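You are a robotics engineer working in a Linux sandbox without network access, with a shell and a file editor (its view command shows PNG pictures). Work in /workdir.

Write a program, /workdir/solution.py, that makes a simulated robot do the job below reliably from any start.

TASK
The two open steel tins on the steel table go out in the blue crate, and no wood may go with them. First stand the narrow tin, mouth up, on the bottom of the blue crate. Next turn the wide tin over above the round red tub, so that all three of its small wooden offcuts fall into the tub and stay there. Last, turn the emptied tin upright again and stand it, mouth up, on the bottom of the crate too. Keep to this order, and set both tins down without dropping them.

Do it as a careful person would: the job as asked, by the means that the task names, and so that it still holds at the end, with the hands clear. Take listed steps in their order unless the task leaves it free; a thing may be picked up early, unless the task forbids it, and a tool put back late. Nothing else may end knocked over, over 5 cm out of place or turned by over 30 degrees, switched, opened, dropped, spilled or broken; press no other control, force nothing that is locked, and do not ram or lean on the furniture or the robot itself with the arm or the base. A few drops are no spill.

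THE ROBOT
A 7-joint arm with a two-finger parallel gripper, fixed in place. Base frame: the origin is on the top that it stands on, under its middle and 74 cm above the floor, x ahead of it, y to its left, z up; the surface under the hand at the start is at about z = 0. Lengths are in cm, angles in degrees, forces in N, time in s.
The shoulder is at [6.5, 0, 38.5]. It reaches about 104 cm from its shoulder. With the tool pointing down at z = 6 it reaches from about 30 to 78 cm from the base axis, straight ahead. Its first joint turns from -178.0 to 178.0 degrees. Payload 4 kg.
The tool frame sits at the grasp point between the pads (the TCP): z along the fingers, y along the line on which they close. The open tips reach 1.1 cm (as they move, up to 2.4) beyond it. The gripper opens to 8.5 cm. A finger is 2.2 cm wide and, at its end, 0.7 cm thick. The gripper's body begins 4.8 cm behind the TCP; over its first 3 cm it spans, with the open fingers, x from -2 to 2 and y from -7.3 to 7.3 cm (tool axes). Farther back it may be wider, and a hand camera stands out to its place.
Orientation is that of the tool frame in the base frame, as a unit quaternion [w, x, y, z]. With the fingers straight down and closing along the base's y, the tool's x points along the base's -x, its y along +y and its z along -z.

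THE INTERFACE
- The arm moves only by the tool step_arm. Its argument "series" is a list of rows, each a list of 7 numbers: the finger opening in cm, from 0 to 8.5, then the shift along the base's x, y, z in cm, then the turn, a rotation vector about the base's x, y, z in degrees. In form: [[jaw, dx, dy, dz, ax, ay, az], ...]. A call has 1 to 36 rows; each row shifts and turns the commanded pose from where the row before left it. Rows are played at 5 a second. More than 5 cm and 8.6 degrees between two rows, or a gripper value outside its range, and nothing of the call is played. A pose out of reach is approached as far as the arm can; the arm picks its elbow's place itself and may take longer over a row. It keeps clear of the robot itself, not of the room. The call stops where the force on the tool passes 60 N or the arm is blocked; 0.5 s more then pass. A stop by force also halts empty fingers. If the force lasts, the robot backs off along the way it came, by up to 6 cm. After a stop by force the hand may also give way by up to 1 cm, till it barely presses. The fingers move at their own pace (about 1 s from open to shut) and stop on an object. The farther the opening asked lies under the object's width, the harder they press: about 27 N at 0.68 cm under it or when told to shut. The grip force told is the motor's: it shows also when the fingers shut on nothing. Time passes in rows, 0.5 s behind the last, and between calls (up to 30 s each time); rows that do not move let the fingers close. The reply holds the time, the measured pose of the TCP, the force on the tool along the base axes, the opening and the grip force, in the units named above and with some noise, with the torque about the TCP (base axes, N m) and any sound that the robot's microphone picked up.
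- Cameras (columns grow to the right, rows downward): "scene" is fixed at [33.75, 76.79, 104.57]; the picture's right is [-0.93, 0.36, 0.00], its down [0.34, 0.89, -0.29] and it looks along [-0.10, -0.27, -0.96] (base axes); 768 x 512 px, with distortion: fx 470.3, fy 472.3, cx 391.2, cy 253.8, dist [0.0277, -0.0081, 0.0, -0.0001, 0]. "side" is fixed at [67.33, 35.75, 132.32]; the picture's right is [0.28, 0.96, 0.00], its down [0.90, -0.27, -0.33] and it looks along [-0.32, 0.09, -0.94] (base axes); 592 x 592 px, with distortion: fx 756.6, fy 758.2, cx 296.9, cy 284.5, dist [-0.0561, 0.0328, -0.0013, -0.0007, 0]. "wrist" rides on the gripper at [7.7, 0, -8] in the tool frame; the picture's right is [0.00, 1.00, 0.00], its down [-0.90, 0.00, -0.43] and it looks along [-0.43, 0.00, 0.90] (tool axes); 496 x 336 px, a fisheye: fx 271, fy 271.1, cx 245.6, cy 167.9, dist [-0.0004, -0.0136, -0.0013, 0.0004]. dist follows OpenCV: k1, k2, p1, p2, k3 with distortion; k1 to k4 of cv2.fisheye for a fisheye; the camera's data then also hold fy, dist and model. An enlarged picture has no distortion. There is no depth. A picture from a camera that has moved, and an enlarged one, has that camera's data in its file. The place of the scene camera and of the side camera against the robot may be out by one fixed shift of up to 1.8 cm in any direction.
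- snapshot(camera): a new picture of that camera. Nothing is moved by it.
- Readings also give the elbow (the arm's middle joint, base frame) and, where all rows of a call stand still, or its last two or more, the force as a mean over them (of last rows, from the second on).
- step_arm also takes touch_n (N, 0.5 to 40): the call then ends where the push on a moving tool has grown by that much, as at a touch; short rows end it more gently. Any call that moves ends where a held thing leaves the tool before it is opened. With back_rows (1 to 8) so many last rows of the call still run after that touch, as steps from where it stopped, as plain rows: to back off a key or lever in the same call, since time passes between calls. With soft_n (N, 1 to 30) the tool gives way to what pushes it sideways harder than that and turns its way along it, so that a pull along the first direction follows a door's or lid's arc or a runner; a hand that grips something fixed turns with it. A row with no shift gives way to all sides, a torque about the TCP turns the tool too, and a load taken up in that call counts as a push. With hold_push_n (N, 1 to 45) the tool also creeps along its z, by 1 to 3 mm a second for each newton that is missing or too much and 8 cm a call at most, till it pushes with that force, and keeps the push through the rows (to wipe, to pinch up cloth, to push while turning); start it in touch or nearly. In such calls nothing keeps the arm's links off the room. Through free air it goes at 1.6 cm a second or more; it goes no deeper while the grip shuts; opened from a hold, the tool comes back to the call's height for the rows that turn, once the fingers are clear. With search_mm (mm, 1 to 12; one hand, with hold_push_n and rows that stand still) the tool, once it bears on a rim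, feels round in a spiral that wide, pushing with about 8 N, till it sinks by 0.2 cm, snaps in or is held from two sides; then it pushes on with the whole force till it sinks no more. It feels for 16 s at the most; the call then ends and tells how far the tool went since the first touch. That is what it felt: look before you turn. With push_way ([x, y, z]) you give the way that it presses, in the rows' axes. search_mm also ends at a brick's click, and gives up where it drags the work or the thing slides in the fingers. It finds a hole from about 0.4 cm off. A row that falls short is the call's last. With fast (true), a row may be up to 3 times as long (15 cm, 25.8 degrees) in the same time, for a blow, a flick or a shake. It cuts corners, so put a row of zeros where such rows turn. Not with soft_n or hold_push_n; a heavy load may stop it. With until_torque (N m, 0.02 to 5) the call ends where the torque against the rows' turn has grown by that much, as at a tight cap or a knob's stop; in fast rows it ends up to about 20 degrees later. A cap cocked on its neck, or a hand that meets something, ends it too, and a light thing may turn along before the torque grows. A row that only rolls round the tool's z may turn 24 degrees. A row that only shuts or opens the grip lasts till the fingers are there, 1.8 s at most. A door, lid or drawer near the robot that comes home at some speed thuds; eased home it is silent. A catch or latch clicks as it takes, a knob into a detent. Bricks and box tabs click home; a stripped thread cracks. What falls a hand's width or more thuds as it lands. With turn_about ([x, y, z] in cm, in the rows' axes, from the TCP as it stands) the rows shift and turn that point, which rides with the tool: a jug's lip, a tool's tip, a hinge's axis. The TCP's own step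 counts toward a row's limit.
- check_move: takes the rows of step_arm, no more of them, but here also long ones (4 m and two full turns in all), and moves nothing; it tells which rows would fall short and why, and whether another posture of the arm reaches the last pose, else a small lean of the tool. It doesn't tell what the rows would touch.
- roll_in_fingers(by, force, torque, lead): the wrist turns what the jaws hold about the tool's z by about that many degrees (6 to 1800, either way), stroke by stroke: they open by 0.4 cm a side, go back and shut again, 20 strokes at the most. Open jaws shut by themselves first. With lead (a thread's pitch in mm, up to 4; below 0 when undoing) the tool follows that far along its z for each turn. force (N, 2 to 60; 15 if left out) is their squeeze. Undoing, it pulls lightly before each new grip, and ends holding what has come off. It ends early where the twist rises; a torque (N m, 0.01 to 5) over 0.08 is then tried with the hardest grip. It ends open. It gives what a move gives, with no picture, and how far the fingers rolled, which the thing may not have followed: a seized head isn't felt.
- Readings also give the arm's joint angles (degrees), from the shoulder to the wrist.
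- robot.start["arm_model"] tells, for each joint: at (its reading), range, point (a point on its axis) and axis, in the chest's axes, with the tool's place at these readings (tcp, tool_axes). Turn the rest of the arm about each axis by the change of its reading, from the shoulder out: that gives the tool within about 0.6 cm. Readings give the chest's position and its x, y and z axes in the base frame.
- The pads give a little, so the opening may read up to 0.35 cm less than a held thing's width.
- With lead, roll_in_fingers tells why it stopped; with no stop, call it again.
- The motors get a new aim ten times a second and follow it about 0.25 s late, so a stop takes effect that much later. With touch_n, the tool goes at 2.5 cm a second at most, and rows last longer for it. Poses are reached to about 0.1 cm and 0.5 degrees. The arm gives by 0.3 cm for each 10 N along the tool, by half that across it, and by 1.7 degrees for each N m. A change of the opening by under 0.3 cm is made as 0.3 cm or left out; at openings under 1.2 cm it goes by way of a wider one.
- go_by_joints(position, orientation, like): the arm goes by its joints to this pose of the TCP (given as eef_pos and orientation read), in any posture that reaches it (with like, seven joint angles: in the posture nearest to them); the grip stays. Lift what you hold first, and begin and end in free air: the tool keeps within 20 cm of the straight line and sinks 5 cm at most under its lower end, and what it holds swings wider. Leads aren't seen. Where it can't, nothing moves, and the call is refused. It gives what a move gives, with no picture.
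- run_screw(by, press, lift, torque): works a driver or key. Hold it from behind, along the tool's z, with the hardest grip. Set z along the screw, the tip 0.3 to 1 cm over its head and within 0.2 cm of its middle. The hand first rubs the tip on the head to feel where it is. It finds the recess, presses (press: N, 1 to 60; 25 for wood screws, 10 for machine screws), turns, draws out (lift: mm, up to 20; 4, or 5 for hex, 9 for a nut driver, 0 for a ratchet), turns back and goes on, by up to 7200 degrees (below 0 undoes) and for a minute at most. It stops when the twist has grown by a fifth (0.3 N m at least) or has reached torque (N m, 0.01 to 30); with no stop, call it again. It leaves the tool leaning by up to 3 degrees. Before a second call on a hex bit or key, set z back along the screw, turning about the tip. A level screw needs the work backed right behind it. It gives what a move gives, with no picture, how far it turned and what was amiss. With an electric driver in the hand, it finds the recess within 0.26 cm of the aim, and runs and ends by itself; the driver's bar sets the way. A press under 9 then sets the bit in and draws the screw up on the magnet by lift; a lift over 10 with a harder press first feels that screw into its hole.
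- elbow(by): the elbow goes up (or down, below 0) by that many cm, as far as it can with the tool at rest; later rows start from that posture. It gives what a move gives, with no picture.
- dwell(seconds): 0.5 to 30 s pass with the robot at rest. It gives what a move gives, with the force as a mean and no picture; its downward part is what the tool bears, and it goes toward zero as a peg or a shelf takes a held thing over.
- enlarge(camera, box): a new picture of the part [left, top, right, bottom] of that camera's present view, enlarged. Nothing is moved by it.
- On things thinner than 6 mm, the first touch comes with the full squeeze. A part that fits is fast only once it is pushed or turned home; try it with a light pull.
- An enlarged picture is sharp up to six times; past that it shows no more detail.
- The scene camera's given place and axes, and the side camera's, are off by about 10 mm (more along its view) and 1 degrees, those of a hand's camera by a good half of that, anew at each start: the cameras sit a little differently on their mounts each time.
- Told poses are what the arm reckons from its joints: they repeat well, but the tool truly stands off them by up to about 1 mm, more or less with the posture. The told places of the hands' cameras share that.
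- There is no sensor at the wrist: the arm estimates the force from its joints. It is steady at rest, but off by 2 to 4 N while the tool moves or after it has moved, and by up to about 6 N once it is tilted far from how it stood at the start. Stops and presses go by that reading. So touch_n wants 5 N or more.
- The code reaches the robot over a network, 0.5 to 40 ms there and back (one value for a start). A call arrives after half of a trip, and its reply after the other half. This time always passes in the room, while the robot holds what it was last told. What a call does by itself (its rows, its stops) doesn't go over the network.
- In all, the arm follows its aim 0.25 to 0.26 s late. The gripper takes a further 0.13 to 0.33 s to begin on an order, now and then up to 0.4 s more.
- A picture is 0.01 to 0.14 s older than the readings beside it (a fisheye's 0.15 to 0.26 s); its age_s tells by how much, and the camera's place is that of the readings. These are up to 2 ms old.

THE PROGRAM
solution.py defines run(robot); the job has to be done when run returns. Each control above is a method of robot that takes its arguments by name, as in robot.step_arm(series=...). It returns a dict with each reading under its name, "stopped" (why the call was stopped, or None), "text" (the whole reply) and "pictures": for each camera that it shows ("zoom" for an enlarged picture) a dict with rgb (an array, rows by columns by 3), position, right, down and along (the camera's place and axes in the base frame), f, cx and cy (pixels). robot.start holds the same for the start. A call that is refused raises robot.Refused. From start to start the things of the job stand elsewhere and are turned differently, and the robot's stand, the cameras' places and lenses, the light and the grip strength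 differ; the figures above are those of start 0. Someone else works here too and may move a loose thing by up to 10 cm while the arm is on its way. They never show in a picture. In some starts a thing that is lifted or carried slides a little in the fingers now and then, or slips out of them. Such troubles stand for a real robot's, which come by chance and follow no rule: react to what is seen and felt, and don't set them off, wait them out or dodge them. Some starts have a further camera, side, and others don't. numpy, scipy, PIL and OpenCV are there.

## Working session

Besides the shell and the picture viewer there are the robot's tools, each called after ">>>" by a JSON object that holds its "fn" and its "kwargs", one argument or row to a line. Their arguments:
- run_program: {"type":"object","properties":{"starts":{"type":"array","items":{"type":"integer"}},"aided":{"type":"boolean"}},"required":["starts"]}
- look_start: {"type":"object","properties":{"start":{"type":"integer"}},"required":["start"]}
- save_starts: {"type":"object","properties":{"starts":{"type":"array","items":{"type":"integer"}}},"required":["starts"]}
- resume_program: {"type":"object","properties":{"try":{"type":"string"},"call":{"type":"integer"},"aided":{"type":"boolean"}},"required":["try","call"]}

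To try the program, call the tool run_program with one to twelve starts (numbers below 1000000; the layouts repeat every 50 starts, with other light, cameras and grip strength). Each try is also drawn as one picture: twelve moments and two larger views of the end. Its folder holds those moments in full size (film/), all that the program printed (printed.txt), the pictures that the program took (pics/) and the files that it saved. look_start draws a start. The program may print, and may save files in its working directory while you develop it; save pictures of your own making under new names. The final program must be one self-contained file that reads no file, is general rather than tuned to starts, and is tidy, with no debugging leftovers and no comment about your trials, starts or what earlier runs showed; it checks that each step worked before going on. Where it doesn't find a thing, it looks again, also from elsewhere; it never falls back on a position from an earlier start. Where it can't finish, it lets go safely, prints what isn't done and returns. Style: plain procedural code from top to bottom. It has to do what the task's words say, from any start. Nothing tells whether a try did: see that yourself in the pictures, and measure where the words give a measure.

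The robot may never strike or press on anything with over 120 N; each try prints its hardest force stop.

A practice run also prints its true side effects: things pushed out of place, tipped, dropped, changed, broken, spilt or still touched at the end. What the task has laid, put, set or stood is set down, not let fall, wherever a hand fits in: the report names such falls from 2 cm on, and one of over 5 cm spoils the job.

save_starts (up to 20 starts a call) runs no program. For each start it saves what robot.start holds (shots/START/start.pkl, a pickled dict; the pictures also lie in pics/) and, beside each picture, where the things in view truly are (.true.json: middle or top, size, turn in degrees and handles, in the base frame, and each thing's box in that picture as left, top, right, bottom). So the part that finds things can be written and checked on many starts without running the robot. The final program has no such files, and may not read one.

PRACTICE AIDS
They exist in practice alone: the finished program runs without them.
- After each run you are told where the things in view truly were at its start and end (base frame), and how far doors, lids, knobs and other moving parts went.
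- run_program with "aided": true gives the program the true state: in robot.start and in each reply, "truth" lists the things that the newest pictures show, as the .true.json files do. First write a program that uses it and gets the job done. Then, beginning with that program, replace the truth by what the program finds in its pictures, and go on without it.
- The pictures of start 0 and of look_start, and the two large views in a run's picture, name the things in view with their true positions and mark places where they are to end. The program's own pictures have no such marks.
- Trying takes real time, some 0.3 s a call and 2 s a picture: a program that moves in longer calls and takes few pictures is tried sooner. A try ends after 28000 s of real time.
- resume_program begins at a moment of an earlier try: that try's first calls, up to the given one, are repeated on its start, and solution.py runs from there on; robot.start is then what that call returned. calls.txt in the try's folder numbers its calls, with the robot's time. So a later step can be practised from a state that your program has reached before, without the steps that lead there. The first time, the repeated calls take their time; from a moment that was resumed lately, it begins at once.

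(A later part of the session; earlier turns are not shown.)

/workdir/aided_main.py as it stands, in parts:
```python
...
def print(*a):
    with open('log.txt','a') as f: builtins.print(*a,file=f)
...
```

>>> {"fn": "run_program", "kwargs": {
  "starts": [318248,472600,155739,640949,283147,709345,526803,834412,197726,365131,948819,611237]
}}

```text
start 318248: the program ran to its end; ended at 201 s after 145 calls; force stops 0; side effects: none; picture: runs/033_start318248/film.png
truly, at the start (base frame, cm): screw tin middle [49.5, 41.7, 4.5], turned 71.0 degrees; good crate top [42.0, 86.0, 1.2], turned -90.0 degrees; offcut tin middle [17.8, 75.4, 3.8], turned -81.0 degrees; red kit tub middle [0.5, 65.5, 2.5], turned 135.0 degrees; beech offcut middle [15.7, 75.6, 1.1], turned -81.0 degrees; beech offcut middle [17.8, 75.4, 1.1], turned -81.0 degrees; beech offcut middle [20.0, 75.2, 1.1], turned -81.0 degrees
truly, at the end (base frame, cm): screw tin middle [40.4, 89.1, 5.7], turned -170.0 degrees; good crate top [42.0, 86.0, 1.2], turned -90.0 degrees; offcut tin middle [48.6, 77.2, 5.0], turned -154.0 degrees; red kit tub middle [0.6, 65.3, 2.5], turned 135.0 degrees; beech offcut middle [0.2, 67.2, 1.1], turned -74.0 degrees; beech offcut middle [2.4, 64.1, 1.3], turned -92.0 degrees; beech offcut middle [3.0, 67.7, 1.3], turned -42.0 degrees; blue crate middle [42.0, 86.0, 8.5], turned -90.0 degrees
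truly, parts that move: lane A step key slides from 0 (shut) to 5 (open) mm: -0 at the start, -0 to -0 on the way, -0 at the end; main switch turns from 0 (shut) to 90 (open) degrees: 90 at the start, 90 to 90 on the way, 90 at the end; lane B step key slides from 0 (shut) to 5 (open) mm: -0 at the start, -0 to -0 on the way, -0 at the end; mode switch turns from 0 (shut) to 60 (open) degrees: 0 at the start, 0 to 0 on the way, 0 at the end; lane C step key slides from 0 (shut) to 5 (open) mm: -0 at the start, -0 to -0 on the way, -0 at the end; lane D step key slides from 0 (shut) to 5 (open) mm: -0 at the start, -0 to -0 on the way, -0 at the end; reset key slides from 0 (shut) to 5 (open) mm: -0 at the start, -0 to -0 on the way, -0 at the end; side conveyor step key slides from 0 (shut) to 5 (open) mm: -0 at the start, -0 to -0 on the way, -0 at the end
Done.

start 472600: the program ran to its end; ended at 195 s after 144 calls; force stops 0; side effects: none; picture: runs/033_start472600/film.png
truly, at the start (base frame, cm): screw tin middle [49.9, 43.4, 4.5], turned 12.0 degrees; good crate top [34.8, 75.0, 1.2], turned -116.0 degrees; offcut tin middle [26.7, 39.6, 3.8], turned 148.0 degrees; red kit tub middle [1.6, 62.1, 2.5], turned -158.0 degrees; beech offcut middle [28.2, 41.1, 1.1], turned 148.0 degrees; beech offcut middle [26.7, 39.6, 1.1], turned 148.0 degrees; beech offcut middle [25.2, 38.1, 1.1], turned 148.0 degrees
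truly, at the end (base frame, cm): screw tin middle [34.9, 67.7, 5.7], turned 36.0 degrees; good crate top [34.8, 75.0, 1.2], turned -116.0 degrees; offcut tin middle [40.7, 78.6, 5.0], turned -10.0 degrees; red kit tub middle [1.8, 61.9, 2.5], turned -157.0 degrees; beech offcut middle [4.3, 60.8, 1.1], turned -140.0 degrees; beech offcut middle [0.0, 61.2, 1.1], turned 140.0 degrees; beech offcut middle [1.2, 64.0, 1.1], turned 158.0 degrees; blue crate middle [34.8, 75.0, 8.5], turned -116.0 degrees
truly, parts that move: lane A step key slides from 0 (shut) to 5 (open) mm: -0 at the start, -0 to -0 on the way, -0 at the end; lane B step key slides from 0 (shut) to 5 (open) mm: -0 at the start, -0 to -0 on the way, -0 at the end; main switch turns from 0 (shut) to 90 (open) degrees: 90 at the start, 90 to 90 on the way, 90 at the end; lane C step key slides from 0 (shut) to 5 (open) mm: -0 at the start, -0 to -0 on the way, -0 at the end; mode switch turns from 0 (shut) to 60 (open) degrees: 0 at the start, 0 to 0 on the way, 0 at the end; lane D step key slides from 0 (shut) to 5 (open) mm: -0 at the start, -0 to -0 on the way, -0 at the end; reset key slides from 0 (shut) to 5 (open) mm: -0 at the start, -0 to -0 on the way, -0 at the end; side conveyor step key slides from 0 (shut) to 5 (open) mm: -0 at the start, -0 to -0 on the way, -0 at the end
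Done.

start 155739: the program ran to its end; ended at 199 s after 146 calls; force stops 0; side effects: none; picture: runs/033_start155739/film.png
truly, at the start (base frame, cm): screw tin middle [35.2, 32.8, 4.5], turned -59.0 degrees; good crate top [35.2, 80.2, 1.2], turned -5.0 degrees; offcut tin middle [39.0, 49.4, 3.8], turned 63.0 degrees; red kit tub middle [2.8, 54.0, 2.5], turned 111.0 degrees; beech offcut middle [40.7, 48.0, 1.1], turned 63.0 degrees; beech offcut middle [39.0, 49.4, 1.1], turned 63.0 degrees; beech offcut middle [37.4, 50.8, 1.1], turned 63.0 degrees
truly, at the end (base frame, cm): screw tin middle [29.1, 87.3, 5.7], turned 61.0 degrees; good crate top [35.2, 80.2, 1.2], turned -5.0 degrees; offcut tin middle [45.2, 82.1, 5.0], turned 86.0 degrees; red kit tub middle [3.0, 54.0, 2.5], turned 110.0 degrees; beech offcut middle [6.1, 53.5, 2.5], turned -120.0 degrees; beech offcut middle [6.2, 54.5, 1.1], turned 93.0 degrees; beech offcut middle [0.1, 53.0, 1.3], turned -60.0 degrees; blue crate middle [35.2, 80.2, 8.5], turned -5.0 degrees
truly, parts that move: lane A step key slides from 0 (shut) to 5 (open) mm: -0 at the start, -0 to -0 on the way, -0 at the end; lane B step key slides from 0 (shut) to 5 (open) mm: -0 at the start, -0 to -0 on the way, -0 at the end; main switch turns from 0 (shut) to 90 (open) degrees: 90 at the start, 90 to 90 on the way, 90 at the end; lane C step key slides from 0 (shut) to 5 (open) mm: -0 at the start, -0 to -0 on the way, -0 at the end; mode switch turns from 0 (shut) to 60 (open) degrees: 0 at the start, 0 to 0 on the way, 0 at the end; lane D step key slides from 0 (shut) to 5 (open) mm: -0 at the start, -0 to -0 on the way, -0 at the end; reset key slides from 0 (shut) to 5 (open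) mm: -0 at the start, -0 to -0 on the way, -0 at the end; side conveyor step key slides from 0 (shut) to 5 (open) mm: -0 at the start, -0 to -0 on the way, -0 at the end
Done.

start 640949: the program ran to its end; ended at 212 s after 145 calls; force stops 0; side effects: none; picture: runs/033_start640949/film.png
truly, at the start (base frame, cm): screw tin middle [68.5, -6.4, 4.5], turned 75.0 degrees; good crate top [85.3, 40.7, 1.2], turned -132.0 degrees; offcut tin middle [44.3, 19.6, 3.8], turned 165.0 degrees; red kit tub middle [37.4, 37.4, 2.5], turned 84.0 degrees; beech offcut middle [45.4, 21.5, 1.1], turned 165.0 degrees; beech offcut middle [44.3, 19.6, 1.1], turned 165.0 degrees; beech offcut middle [43.3, 17.7, 1.1], turned 165.0 degrees
truly, at the end (base frame, cm): screw tin middle [85.4, 33.7, 5.7], turned -165.0 degrees; good crate top [85.3, 40.7, 1.2], turned -132.0 degrees; offcut tin middle [85.0, 50.4, 5.0], turned -62.0 degrees; red kit tub middle [37.3, 37.7, 2.5], turned 84.0 degrees; beech offcut middle [34.2, 37.0, 1.1], turned 98.0 degrees; beech offcut middle [39.7, 38.4, 1.1], turned -167.0 degrees; beech offcut middle [36.2, 39.8, 1.1], turned -79.0 degrees; blue crate middle [85.3, 40.7, 8.5], turned -132.0 degrees
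truly, parts that move: lane A step key slides from 0 (shut) to 5 (open) mm: -0 at the start, -0 to -0 on the way, -0 at the end; lane B step key slides from 0 (shut) to 5 (open) mm: -0 at the start, -0 to -0 on the way, -0 at the end; main switch turns from 0 (shut) to 90 (open) degrees: 90 at the start, 90 to 90 on the way, 90 at the end; lane C step key slides from 0 (shut) to 5 (open) mm: -0 at the start, -0 to -0 on the way, -0 at the end; lane D step key slides from 0 (shut) to 5 (open) mm: -0 at the start, -0 to -0 on the way, -0 at the end; mode switch turns from 0 (shut) to 60 (open) degrees: 0 at the start, 0 to 0 on the way, 0 at the end; reset key slides from 0 (shut) to 5 (open) mm: -0 at the start, -0 to -0 on the way, -0 at the end
Done.

start 283147: the program ran to its end; ended at 222 s after 151 calls; force stops 0; side effects: none; picture: runs/033_start283147/film.png
truly, at the start (base frame, cm): screw tin middle [60.4, -17.7, 4.5], turned -39.0 degrees; good crate top [74.3, 30.8, 1.2], turned -15.0 degrees; offcut tin middle [40.6, 4.8, 3.8], turned -68.0 degrees; red kit tub middle [29.5, 31.8, 2.5], turned -44.0 degrees; beech offcut middle [38.5, 4.5, 1.1], turned -68.0 degrees; beech offcut middle [40.6, 4.8, 1.1], turned -68.0 degrees; beech offcut middle [42.7, 5.1, 1.1], turned -68.0 degrees; blue crate middle [74.3, 30.8, 8.5], turned -15.0 degrees; lane A step key middle [37.8, -10.2, 9.5], slid to -0.0 (shut 0.0, open 0.5)
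truly, at the end (base frame, cm): screw tin middle [86.1, 30.9, 5.7], turned 69.0 degrees; good crate top [74.3, 30.8, 1.2], turned -15.0 degrees; offcut tin middle [73.9, 29.6, 5.0], turned 29.0 degrees; red kit tub middle [29.0, 32.2, 2.5], turned -44.0 degrees; beech offcut middle [31.0, 32.5, 1.1], turned 151.0 degrees; beech offcut middle [29.0, 29.6, 1.1], turned -78.0 degrees; beech offcut middle [27.5, 34.7, 1.1], turned 30.0 degrees; blue crate middle [74.3, 30.8, 8.5], turned -15.0 degrees
truly, parts that move: lane A step key slides from 0 (shut) to 5 (open) mm: -0 at the start, -0 to -0 on the way, -0 at the end; lane B step key slides from 0 (shut) to 5 (open) mm: -0 at the start, -0 to -0 on the way, -0 at the end; main switch turns from 0 (shut) to 90 (open) degrees: 90 at the start, 90 to 90 on the way, 90 at the end; lane C step key slides from 0 (shut) to 5 (open) mm: -0 at the start, -0 to -0 on the way, -0 at the end; mode switch turns from 0 (shut) to 60 (open) degrees: 0 at the start, 0 to 0 on the way, 0 at the end; lane D step key slides from 0 (shut) to 5 (open) mm: -0 at the start, -0 to -0 on the way, -0 at the end; reset key slides from 0 (shut) to 5 (open) mm: -0 at the start, -0 to -0 on the way, -0 at the end; side conveyor step key slides from 0 (shut) to 5 (open) mm: -0 at the start, -0 to -0 on the way, -0 at the end
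Done.

start 709345: the program ran to its end; ended at 207 s after 150 calls; force stops 0; side effects: none; picture: runs/033_start709345/film.png
truly, at the start (base frame, cm): screw tin middle [75.0, 53.9, 4.5], turned 1.0 degrees; good crate top [41.4, 32.8, 1.2], turned 0.0 degrees; offcut tin middle [70.3, 27.9, 3.8], turned -21.0 degrees; red kit tub middle [51.6, 5.3, 2.5], turned 45.0 degrees; beech offcut middle [69.1, 26.1, 1.1], turned -21.0 degrees; beech offcut middle [70.3, 27.9, 1.1], turned -21.0 degrees; beech offcut middle [71.5, 29.7, 1.1], turned -21.0 degrees
truly, at the end (base frame, cm): screw tin middle [52.9, 35.8, 5.7], turned -11.0 degrees; good crate top [41.4, 32.8, 1.2], turned 0.0 degrees; offcut tin middle [40.0, 36.4, 5.0], turned -57.0 degrees; red kit tub middle [51.7, 5.3, 2.5], turned 45.0 degrees; beech offcut middle [51.0, 7.8, 1.1], turned 106.0 degrees; beech offcut middle [53.6, 2.2, 1.3], turned -149.0 degrees; beech offcut middle [52.5, 4.7, 1.3], turned 178.0 degrees; blue crate middle [41.4, 32.8, 8.5], turned 0.0 degrees; short beech rail middle [16.1, 31.8, 0.9], turned 88.0 degrees
truly, parts that move: lane A step key slides from 0 (shut) to 5 (open) mm: -0 at the start, -0 to -0 on the way, -0 at the end; main switch turns from 0 (shut) to 90 (open) degrees: 90 at the start, 90 to 90 on the way, 90 at the end; lane B step key slides from 0 (shut) to 5 (open) mm: -0 at the start, -0 to -0 on the way, -0 at the end; mode switch turns from 0 (shut) to 60 (open) degrees: 0 at the start, 0 to 0 on the way, 0 at the end; lane C step key slides from 0 (shut) to 5 (open) mm: -0 at the start, -0 to -0 on the way, -0 at the end
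Done.

start 526803: the program ran to its end; ended at 206 s after 151 calls; force stops 0; side effects: none; picture: runs/033_start526803/film.png
truly, at the start (base frame, cm): screw tin middle [65.4, 40.8, 4.5], turned 145.0 degrees; good crate top [39.0, 42.0, 1.2], turned 0.0 degrees; offcut tin middle [70.5, 26.3, 3.8], turned -61.0 degrees; red kit tub middle [62.2, -5.8, 2.5], turned 121.0 degrees; beech offcut middle [68.4, 25.7, 1.1], turned -60.0 degrees; beech offcut middle [70.5, 26.3, 1.1], turned -60.0 degrees; beech offcut middle [72.6, 26.9, 1.1], turned -60.0 degrees; blue crate middle [39.0, 42.0, 8.5], turned 0.0 degrees; short beech rail middle [11.1, 31.8, 0.9], turned 88.0 degrees; short beech rail middle [2.9, 30.9, 0.9], turned 90.0 degrees; short beech rail middle [-5.3, 32.0, 0.9], turned 89.0 degrees
truly, at the end (base frame, cm): screw tin middle [47.3, 35.3, 5.7], turned -56.0 degrees; good crate top [39.0, 42.0, 1.2], turned 0.0 degrees; offcut tin middle [31.9, 47.1, 5.0], turned -26.0 degrees; red kit tub middle [62.2, -6.3, 2.5], turned 123.0 degrees; beech offcut middle [61.0, -8.6, 1.1], turned -177.0 degrees; beech offcut middle [60.2, -3.3, 1.3], turned -149.0 degrees; beech offcut middle [61.6, -5.9, 1.3], turned -161.0 degrees; blue crate middle [39.0, 42.0, 8.5], turned 0.0 degrees; short beech rail middle [11.1, 31.8, 0.9], turned 88.0 degrees
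truly, parts that move: lane A step key slides from 0 (shut) to 5 (open) mm: -0 at the start, -0 to -0 on the way, -0 at the end; lane B step key slides from 0 (shut) to 5 (open) mm: -0 at the start, -0 to -0 on the way, -0 at the end; main switch turns from 0 (shut) to 90 (open) degrees: 90 at the start, 90 to 90 on the way, 90 at the end; lane C step key slides from 0 (shut) to 5 (open) mm: -0 at the start, -0 to -0 on the way, -0 at the end; walking beam slides from 0 (shut) to 67 (open) mm: 0 at the start, 0 to 0 on the way, 0 at the end
Done.

start 834412: the program ran to its end; ended at 207 s after 157 calls; force stops 0; side effects: none; picture: runs/033_start834412/film.png
truly, at the start (base frame, cm): screw tin middle [74.0, 39.3, 4.5], turned 125.0 degrees; good crate top [40.2, 32.0, 1.2], turned 81.0 degrees; offcut tin middle [89.4, 25.4, 3.8], turned -147.0 degrees; red kit tub middle [82.1, 0.6, 2.5], turned -5.0 degrees; beech offcut middle [88.7, 27.4, 1.1], turned -147.0 degrees; beech offcut middle [89.4, 25.4, 1.1], turned -147.0 degrees; beech offcut middle [90.1, 23.4, 1.1], turned -147.0 degrees; blue crate middle [40.2, 32.0, 8.5], turned 81.0 degrees; short beech rail middle [16.1, 31.8, 0.9], turned 88.0 degrees; short beech rail middle [7.9, 30.9, 0.9], turned 90.0 degrees
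truly, at the end (base frame, cm): screw tin middle [37.3, 42.9, 5.7], turned -164.0 degrees; good crate top [40.2, 32.0, 1.2], turned 80.0 degrees; offcut tin middle [42.9, 32.0, 5.0], turned -78.0 degrees; red kit tub middle [82.1, 0.5, 2.5], turned -5.0 degrees; beech offcut middle [83.9, -1.3, 2.4], turned 125.0 degrees; beech offcut middle [84.4, 1.1, 1.3], turned 33.0 degrees; beech offcut middle [79.8, -0.6, 1.1], turned -19.0 degrees; blue crate middle [40.2, 32.0, 8.5], turned 80.0 degrees; short beech rail middle [16.1, 31.8, 0.9], turned 88.0 degrees
truly, parts that move: lane A step key slides from 0 (shut) to 5 (open) mm: -0 at the start, -0 to -0 on the way, -0 at the end; lane B step key slides from 0 (shut) to 5 (open) mm: -0 at the start, -0 to -0 on the way, -0 at the end; main switch turns from 0 (shut) to 90 (open) degrees: 90 at the start, 90 to 90 on the way, 90 at the end; lane C step key slides from 0 (shut) to 5 (open) mm: -0 at the start, -0 to -0 on the way, -0 at the end; mode switch turns from 0 (shut) to 60 (open) degrees: 0 at the start, 0 to 0 on the way, 0 at the end; walking beam slides from 0 (shut) to 67 (open) mm: 0 at the start, 0 to 0 on the way, 0 at the end; lane D step key slides from 0 (shut) to 5 (open) mm: -0 at the start, -0 to -0 on the way, -0 at the end; reset key slides from 0 (shut) to 5 (open) mm: -0 at the start, -0 to -0 on the way, -0 at the end
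Done.

start 197726: the program ran to its end; ended at 218 s after 165 calls; force stops 0; side effects: none; picture: runs/033_start197726/film.png
truly, at the start (base frame, cm): screw tin middle [84.5, 21.3, 4.5], turned -47.0 degrees; good crate top [46.1, 30.0, 1.2], turned 78.0 degrees; offcut tin middle [72.2, 26.4, 3.8], turned 84.0 degrees; red kit tub middle [80.1, 5.3, 2.5], turned 178.0 degrees; beech offcut middle [74.2, 25.7, 1.1], turned 84.0 degrees; beech offcut middle [72.2, 26.4, 1.1], turned 84.0 degrees; beech offcut middle [70.2, 27.1, 1.1], turned 84.0 degrees; blue crate middle [46.1, 30.0, 8.5], turned 78.0 degrees
truly, at the end (base frame, cm): screw tin middle [43.4, 40.6, 5.7], turned 62.0 degrees; good crate top [46.1, 30.0, 1.2], turned 78.0 degrees; offcut tin middle [49.8, 29.2, 5.0], turned 83.0 degrees; red kit tub middle [80.1, 5.3, 2.5], turned 178.0 degrees; beech offcut middle [77.4, 3.4, 2.4], turned -151.0 degrees; beech offcut middle [80.0, 7.9, 1.3], turned 88.0 degrees; beech offcut middle [80.3, 3.2, 1.1], turned 114.0 degrees; blue crate middle [46.1, 30.0, 8.5], turned 78.0 degrees
truly, parts that move: lane A step key slides from 0 (shut) to 5 (open) mm: -0 at the start, -0 to -0 on the way, -0 at the end; lane B step key slides from 0 (shut) to 5 (open) mm: -0 at the start, -0 to -0 on the way, -0 at the end; main switch turns from 0 (shut) to 90 (open) degrees: 90 at the start, 90 to 90 on the way, 90 at the end; lane C step key slides from 0 (shut) to 5 (open) mm: -0 at the start, -0 to -0 on the way, -0 at the end; lane D step key slides from 0 (shut) to 5 (open) mm: -0 at the start, -0 to -0 on the way, -0 at the end; mode switch turns from 0 (shut) to 60 (open) degrees: 0 at the start, 0 to 0 on the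 way, 0 at the end
Done.

start 365131: the program ran to its end; ended at 190 s after 144 calls; force stops 0; side effects: none; picture: runs/033_start365131/film.png
truly, at the start (base frame, cm): screw tin middle [70.0, -0.7, 4.5], turned -74.0 degrees; good crate top [83.4, 24.1, 1.2], turned -135.0 degrees; offcut tin middle [59.6, 38.0, 3.8], turned 142.0 degrees; red kit tub middle [29.5, 30.5, 2.5], turned 167.0 degrees; beech offcut middle [61.3, 39.3, 1.1], turned 142.0 degrees; beech offcut middle [59.6, 38.0, 1.1], turned 142.0 degrees; beech offcut middle [57.9, 36.7, 1.1], turned 142.0 degrees
truly, at the end (base frame, cm): screw tin middle [82.3, 16.4, 5.7], turned -158.0 degrees; good crate top [83.4, 24.1, 1.2], turned -135.0 degrees; offcut tin middle [91.6, 26.9, 5.0], turned 78.0 degrees; red kit tub middle [29.8, 30.2, 2.5], turned 167.0 degrees; beech offcut middle [29.8, 31.5, 1.1], turned 157.0 degrees; beech offcut middle [29.3, 27.9, 1.1], turned 129.0 degrees; beech offcut middle [33.0, 30.4, 1.1], turned 92.0 degrees; blue crate middle [83.4, 24.1, 8.5], turned -135.0 degrees
truly, parts that move: lane A step key slides from 0 (shut) to 5 (open) mm: -0 at the start, -0 to -0 on the way, -0 at the end; lane B step key slides from 0 (shut) to 5 (open) mm: -0 at the start, -0 to -0 on the way, -0 at the end; main switch turns from 0 (shut) to 90 (open) degrees: 90 at the start, 90 to 90 on the way, 90 at the end; beam lift slides from 0 (shut) to 61 (open) mm: -0 at the start, -0 to -0 on the way, -0 at the end; walking beam slides from 0 (shut) to 67 (open) mm: 0 at the start, 0 to 0 on the way, 0 at the end
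Done.

start 948819: the program ran to its end; ended at 207 s after 163 calls; force stops 0; side effects: none; picture: runs/033_start948819/film.png
truly, at the start (base frame, cm): screw tin middle [67.8, 38.6, 4.5], turned 87.0 degrees; good crate top [42.0, 26.1, 1.2], turned -75.0 degrees; offcut tin middle [71.7, 28.2, 3.8], turned 84.0 degrees; red kit tub middle [74.1, -1.9, 2.5], turned 96.0 degrees; beech offcut middle [73.7, 27.5, 1.1], turned 84.0 degrees; beech offcut middle [71.7, 28.2, 1.1], turned 84.0 degrees; beech offcut middle [69.7, 28.9, 1.1], turned 84.0 degrees; blue crate middle [42.0, 26.1, 8.5], turned -75.0 degrees
truly, at the end (base frame, cm): screw tin middle [36.6, 32.7, 5.7], turned 148.0 degrees; good crate top [42.0, 26.1, 1.2], turned -75.0 degrees; offcut tin middle [46.8, 27.2, 5.0], turned 82.0 degrees; red kit tub middle [74.0, -1.9, 2.5], turned 96.0 degrees; beech offcut middle [72.9, 0.8, 1.1], turned 46.0 degrees; beech offcut middle [72.2, -3.4, 1.1], turned -140.0 degrees; beech offcut middle [72.7, -5.7, 2.2], turned -15.0 degrees; blue crate middle [42.0, 26.1, 8.5], turned -75.0 degrees; short beech rail middle [16.1, 31.8, 0.9], turned 88.0 degrees
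truly, parts that move: lane A step key slides from 0 (shut) to 5 (open) mm: -0 at the start, -0 to -0 on the way, -0 at the end; main switch turns from 0 (shut) to 90 (open) degrees: 90 at the start, 90 to 90 on the way, 90 at the end; lane B step key slides from 0 (shut) to 5 (open) mm: -0 at the start, -0 to -0 on the way, -0 at the end
Done.

start 611237: the program ran to its end; ended at 209 s after 151 calls; force stops 0; side effects: none; picture: runs/033_start611237/film.png
truly, at the start (base frame, cm): screw tin middle [72.7, 51.2, 4.5], turned 80.0 degrees; good crate top [44.7, 32.4, 1.2], turned 93.0 degrees; offcut tin middle [83.9, 34.7, 3.8], turned 1.0 degrees; red kit tub middle [47.3, -2.9, 2.5], turned -16.0 degrees; beech offcut middle [83.5, 32.6, 1.1], turned 1.0 degrees; beech offcut middle [83.9, 34.7, 1.1], turned 1.0 degrees; beech offcut middle [84.3, 36.8, 1.1], turned 1.0 degrees; blue crate middle [44.7, 32.4, 8.5], turned 93.0 degrees
truly, at the end (base frame, cm): screw tin middle [40.6, 43.5, 5.7], turned 141.0 degrees; good crate top [44.7, 32.4, 1.2], turned 93.0 degrees; offcut tin middle [48.3, 33.7, 5.0], turned 107.0 degrees; red kit tub middle [47.1, -3.0, 2.5], turned -16.0 degrees; beech offcut middle [43.3, -1.5, 2.7], turned 99.0 degrees; beech offcut middle [46.3, -4.8, 1.1], turned -90.0 degrees; beech offcut middle [49.6, -3.5, 1.1], turned -58.0 degrees; blue crate middle [44.7, 32.4, 8.5], turned 93.0 degrees; short beech rail middle [16.1, 31.8, 0.9], turned 88.0 degrees
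truly, parts that move: lane A step key slides from 0 (shut) to 5 (open) mm: -0 at the start, -0 to -0 on the way, -0 at the end; main switch turns from 0 (shut) to 90 (open) degrees: 90 at the start, 90 to 90 on the way, 90 at the end; lane B step key slides from 0 (shut) to 5 (open) mm: -0 at the start, -0 to -0 on the way, -0 at the end; walking beam slides from 0 (shut) to 67 (open) mm: 0 at the start, 0 to 0 on the way, 0 at the end; beam lift slides from 0 (shut) to 61 (open) mm: -0 at the start, -0 to -0 on the way, -0 at the end; lane C step key slides from 0 (shut) to 5 (open) mm: -0 at the start, -0 to -0 on the way, -0 at the end; mode switch turns from 0 (shut) to 60 (open) degrees: 0 at the start, 0 to 0 on the way, 0 at the end; lane D step key slides from 0 (shut) to 5 (open) mm: -0 at the start, -0 to -0 on the way, -0 at the end
Done.
```

```bash
cd /workdir && python3 - <<'E'
import numpy as np, glob
from PIL import Image, ImageDraw
D={318248:((42,86,-90),(40.4,89.1),(48.6,77.2),(0.5,65.5),(0.6,65.3),[(0.2,67.2),(2.4,64.1),(3.0,67.7)]),
472600:((34.8,75,-116),(34.9,67.7),(40.7,78.6),(1.6,62.1),(1.8,61.9),[(4.3,60.8),(0,61.2),(1.2,64)]),
155739:((35.2,80.2,-5),(29.1,87.3),(45.2,82.1),(2.8,54),(3,54),[(6.1,53.5),(6.2,54.5),(.1,53)]),
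640949:((85.3,40.7,-132),(85.4,33.7),(85,50.4),(37.4,37.4),(37.3,37.7),[(34.2,37),(39.7,38.4),(36.2,39.8)]),
283147:((74.3,30.8,-15),(86.1,30.9),(73.9,29.6),(29.5,31.8),(29,32.2),[(31,32.5),(29,29.6),(27.5,34.7)]),
709345:((41.4,32.8,0),(52.9,35.8),(40,36.4),(51.6,5.3),(51.7,5.3),[(51,7.8),(53.6,2.2),(52.5,4.7)]),
526803:((39,42,0),(47.3,35.3),(31.9,47.1),(62.2,-5.8),(62.2,-6.3),[(61,-8.6),(60.2,-3.3),(61.6,-5.9)]),
834412:((40.2,32,80),(37.3,42.9),(42.9,32),(82.1,.6),(82.1,.5),[(83.9,-1.3),(84.4,1.1),(79.8,-.6)]),
197726:((46.1,30,78),(43.4,40.6),(49.8,29.2),(80.1,5.3),(80.1,5.3),[(77.4,3.4),(80,7.9),(80.3,3.2)]),
365131:((83.4,24.1,-135),(82.3,16.4),(91.6,26.9),(29.5,30.5),(29.8,30.2),[(29.8,31.5),(29.3,27.9),(33,30.4)]),
948819:((42,26.1,-75),(36.6,32.7),(46.8,27.2),(74.1,-1.9),(74,-1.9),[(72.9,.8),(72.2,-3.4),(72.7,-5.7)]),
611237:((44.7,32.4,93),(40.6,43.5),(48.3,33.7),(47.3,-2.9),(47.1,-3),[(43.3,-1.5),(46.3,-4.8),(49.6,-3.5)])}
for s,(c,n,w,t0,t1,o) in D.items():
    z=lambda p:complex(*p[:2]); loc=lambda p:(z(p)-z(c))*np.exp(-1j*np.radians(c[2]))
    wall=lambda p,r:min(18.1-abs(loc(p).real),13.1-abs(loc(p).imag))-r
    print(s,'wall gaps %.1f %.1f'%(wall(n,3.5),wall(w,5)),'tin gap %.1f'%(abs(z(n)-z(w))-8.5),'tub moved %.1f'%abs(z(t0)-z(t1)),'farthest offcut %.1f'%max(abs(z(p)-z(t1)) for p in o))
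M=Image.new('RGB',(1280,6*200))
for i,s in enumerate(D):
    im=Image.open(f'runs/033_start{s}/film.png').convert('RGB'); W,H=im.size
    b=im.crop((0,int(H*.6),W,H)).resize((640,200),Image.LANCZOS); ImageDraw.Draw(b).text((14,2),str(s),fill='white')
    M.paste(b,(i%2*640,i//2*200))
M.save('ends033.png')
E
md5sum solution.py solution_v25.py; cat runs/033_*/printed.txt | sort | uniq -c
```

```text
318248 wall gaps 8.0 1.5 tin gap 6.0 tub moved 0.2 farthest offcut 3.4
472600 wall gaps 6.3 4.4 tin gap 3.8 tub moved 0.3 farthest offcut 2.7
155739 wall gaps 3.1 3.3 tin gap 8.4 tub moved 0.2 farthest offcut 3.2
640949 wall gaps 4.8 1.4 tin gap 8.2 tub moved 0.3 farthest offcut 3.2
283147 wall gaps 3.2 6.8 tin gap 3.8 tub moved 0.6 farthest offcut 2.9
709345 wall gaps 3.1 4.5 tin gap 4.4 tub moved 0.1 farthest offcut 3.6
526803 wall gaps 2.9 3.0 tin gap 10.9 tub moved 0.5 farthest offcut 3.6
834412 wall gaps 4.4 5.4 tin gap 3.8 tub moved 0.1 farthest offcut 2.5
197726 wall gaps 4.8 4.3 tin gap 4.6 tub moved 0.0 farthest offcut 3.3
365131 wall gaps 4.9 4.3 tin gap 5.5 tub moved 0.4 farthest offcut 3.2
948819 wall gaps 6.1 3.2 tin gap 3.1 tub moved 0.1 farthest offcut 4.0
611237 wall gaps 3.3 4.4 tin gap 4.0 tub moved 0.2 farthest offcut 4.1
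2d42f8ff2bbdb5b93be943a499160a77  solution.py
2d42f8ff2bbdb5b93be943a499160a77  solution_v25.py
     12 Done.
```

View /workdir/runs/033_start611237/film.png

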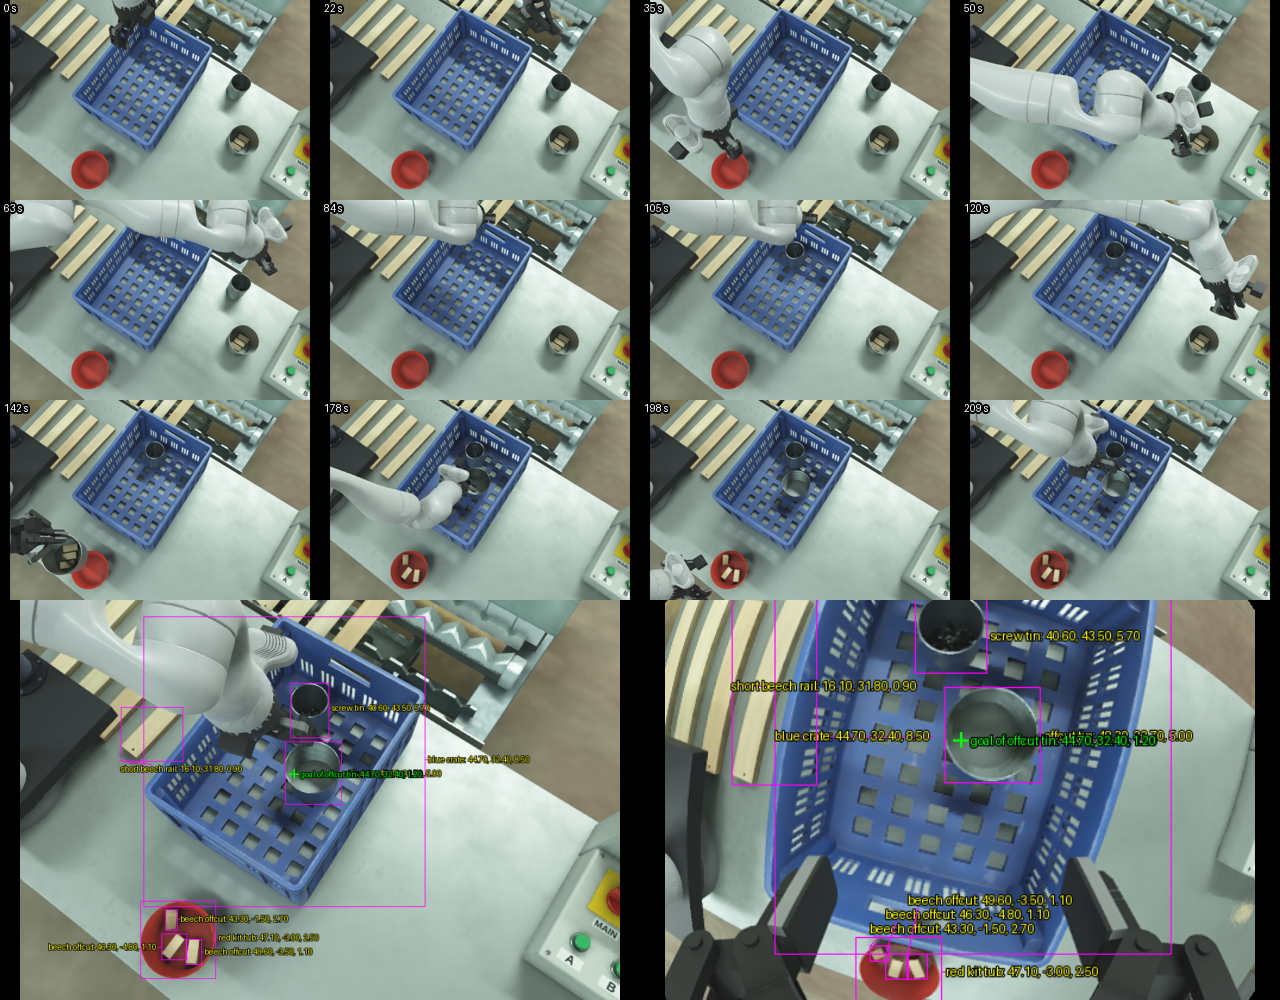

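View /workdir/ends033.png

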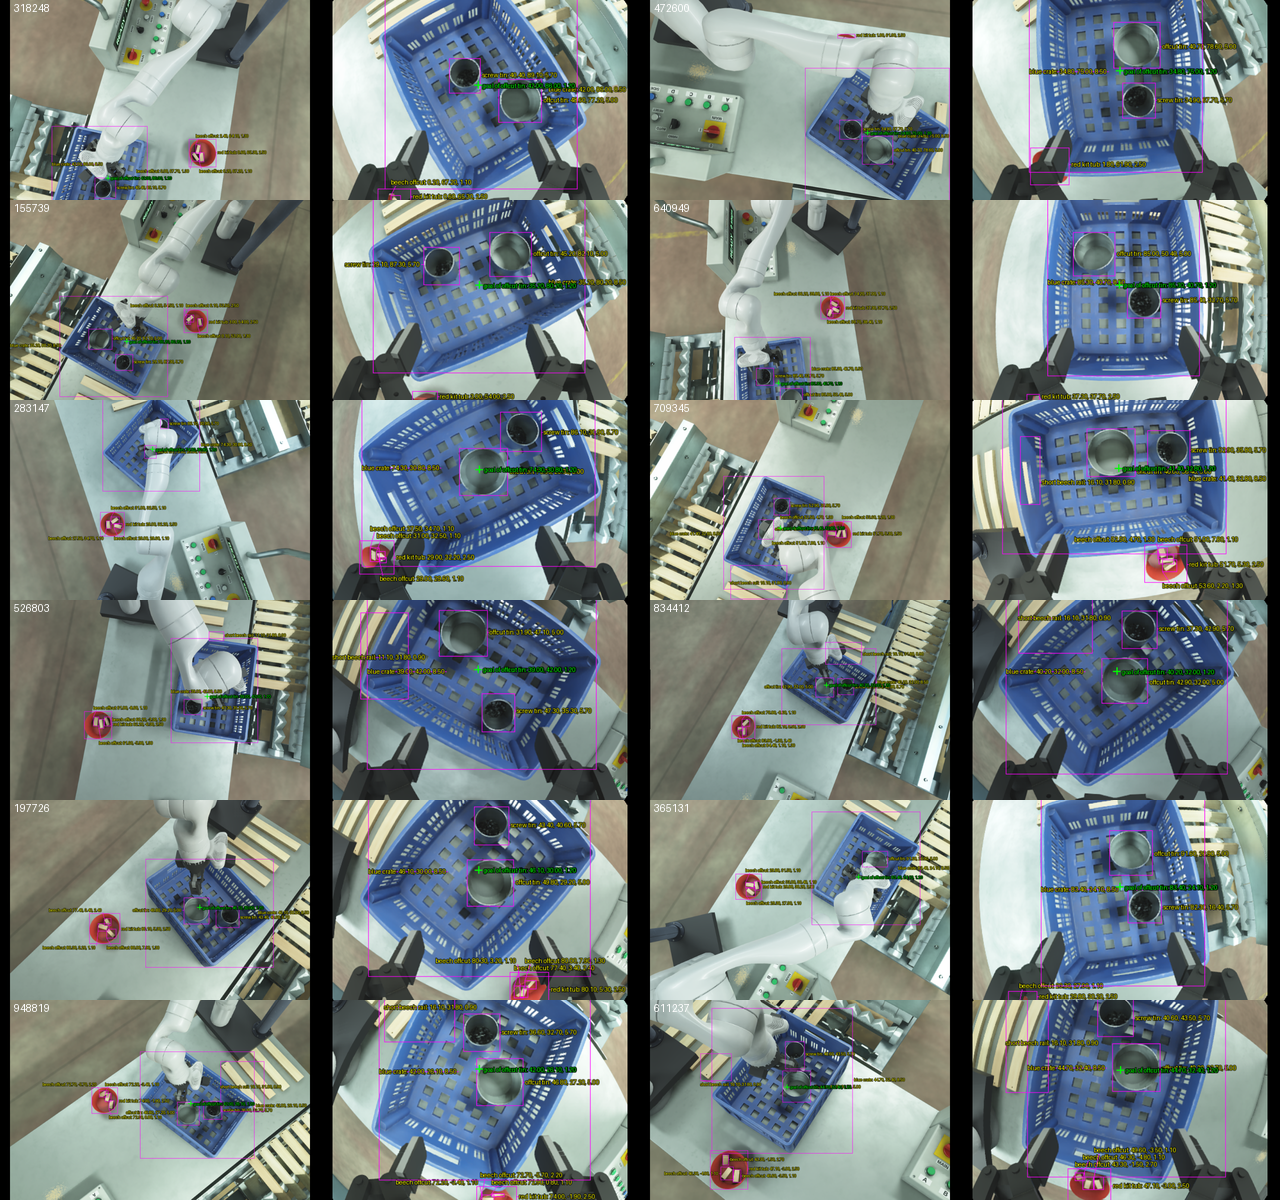

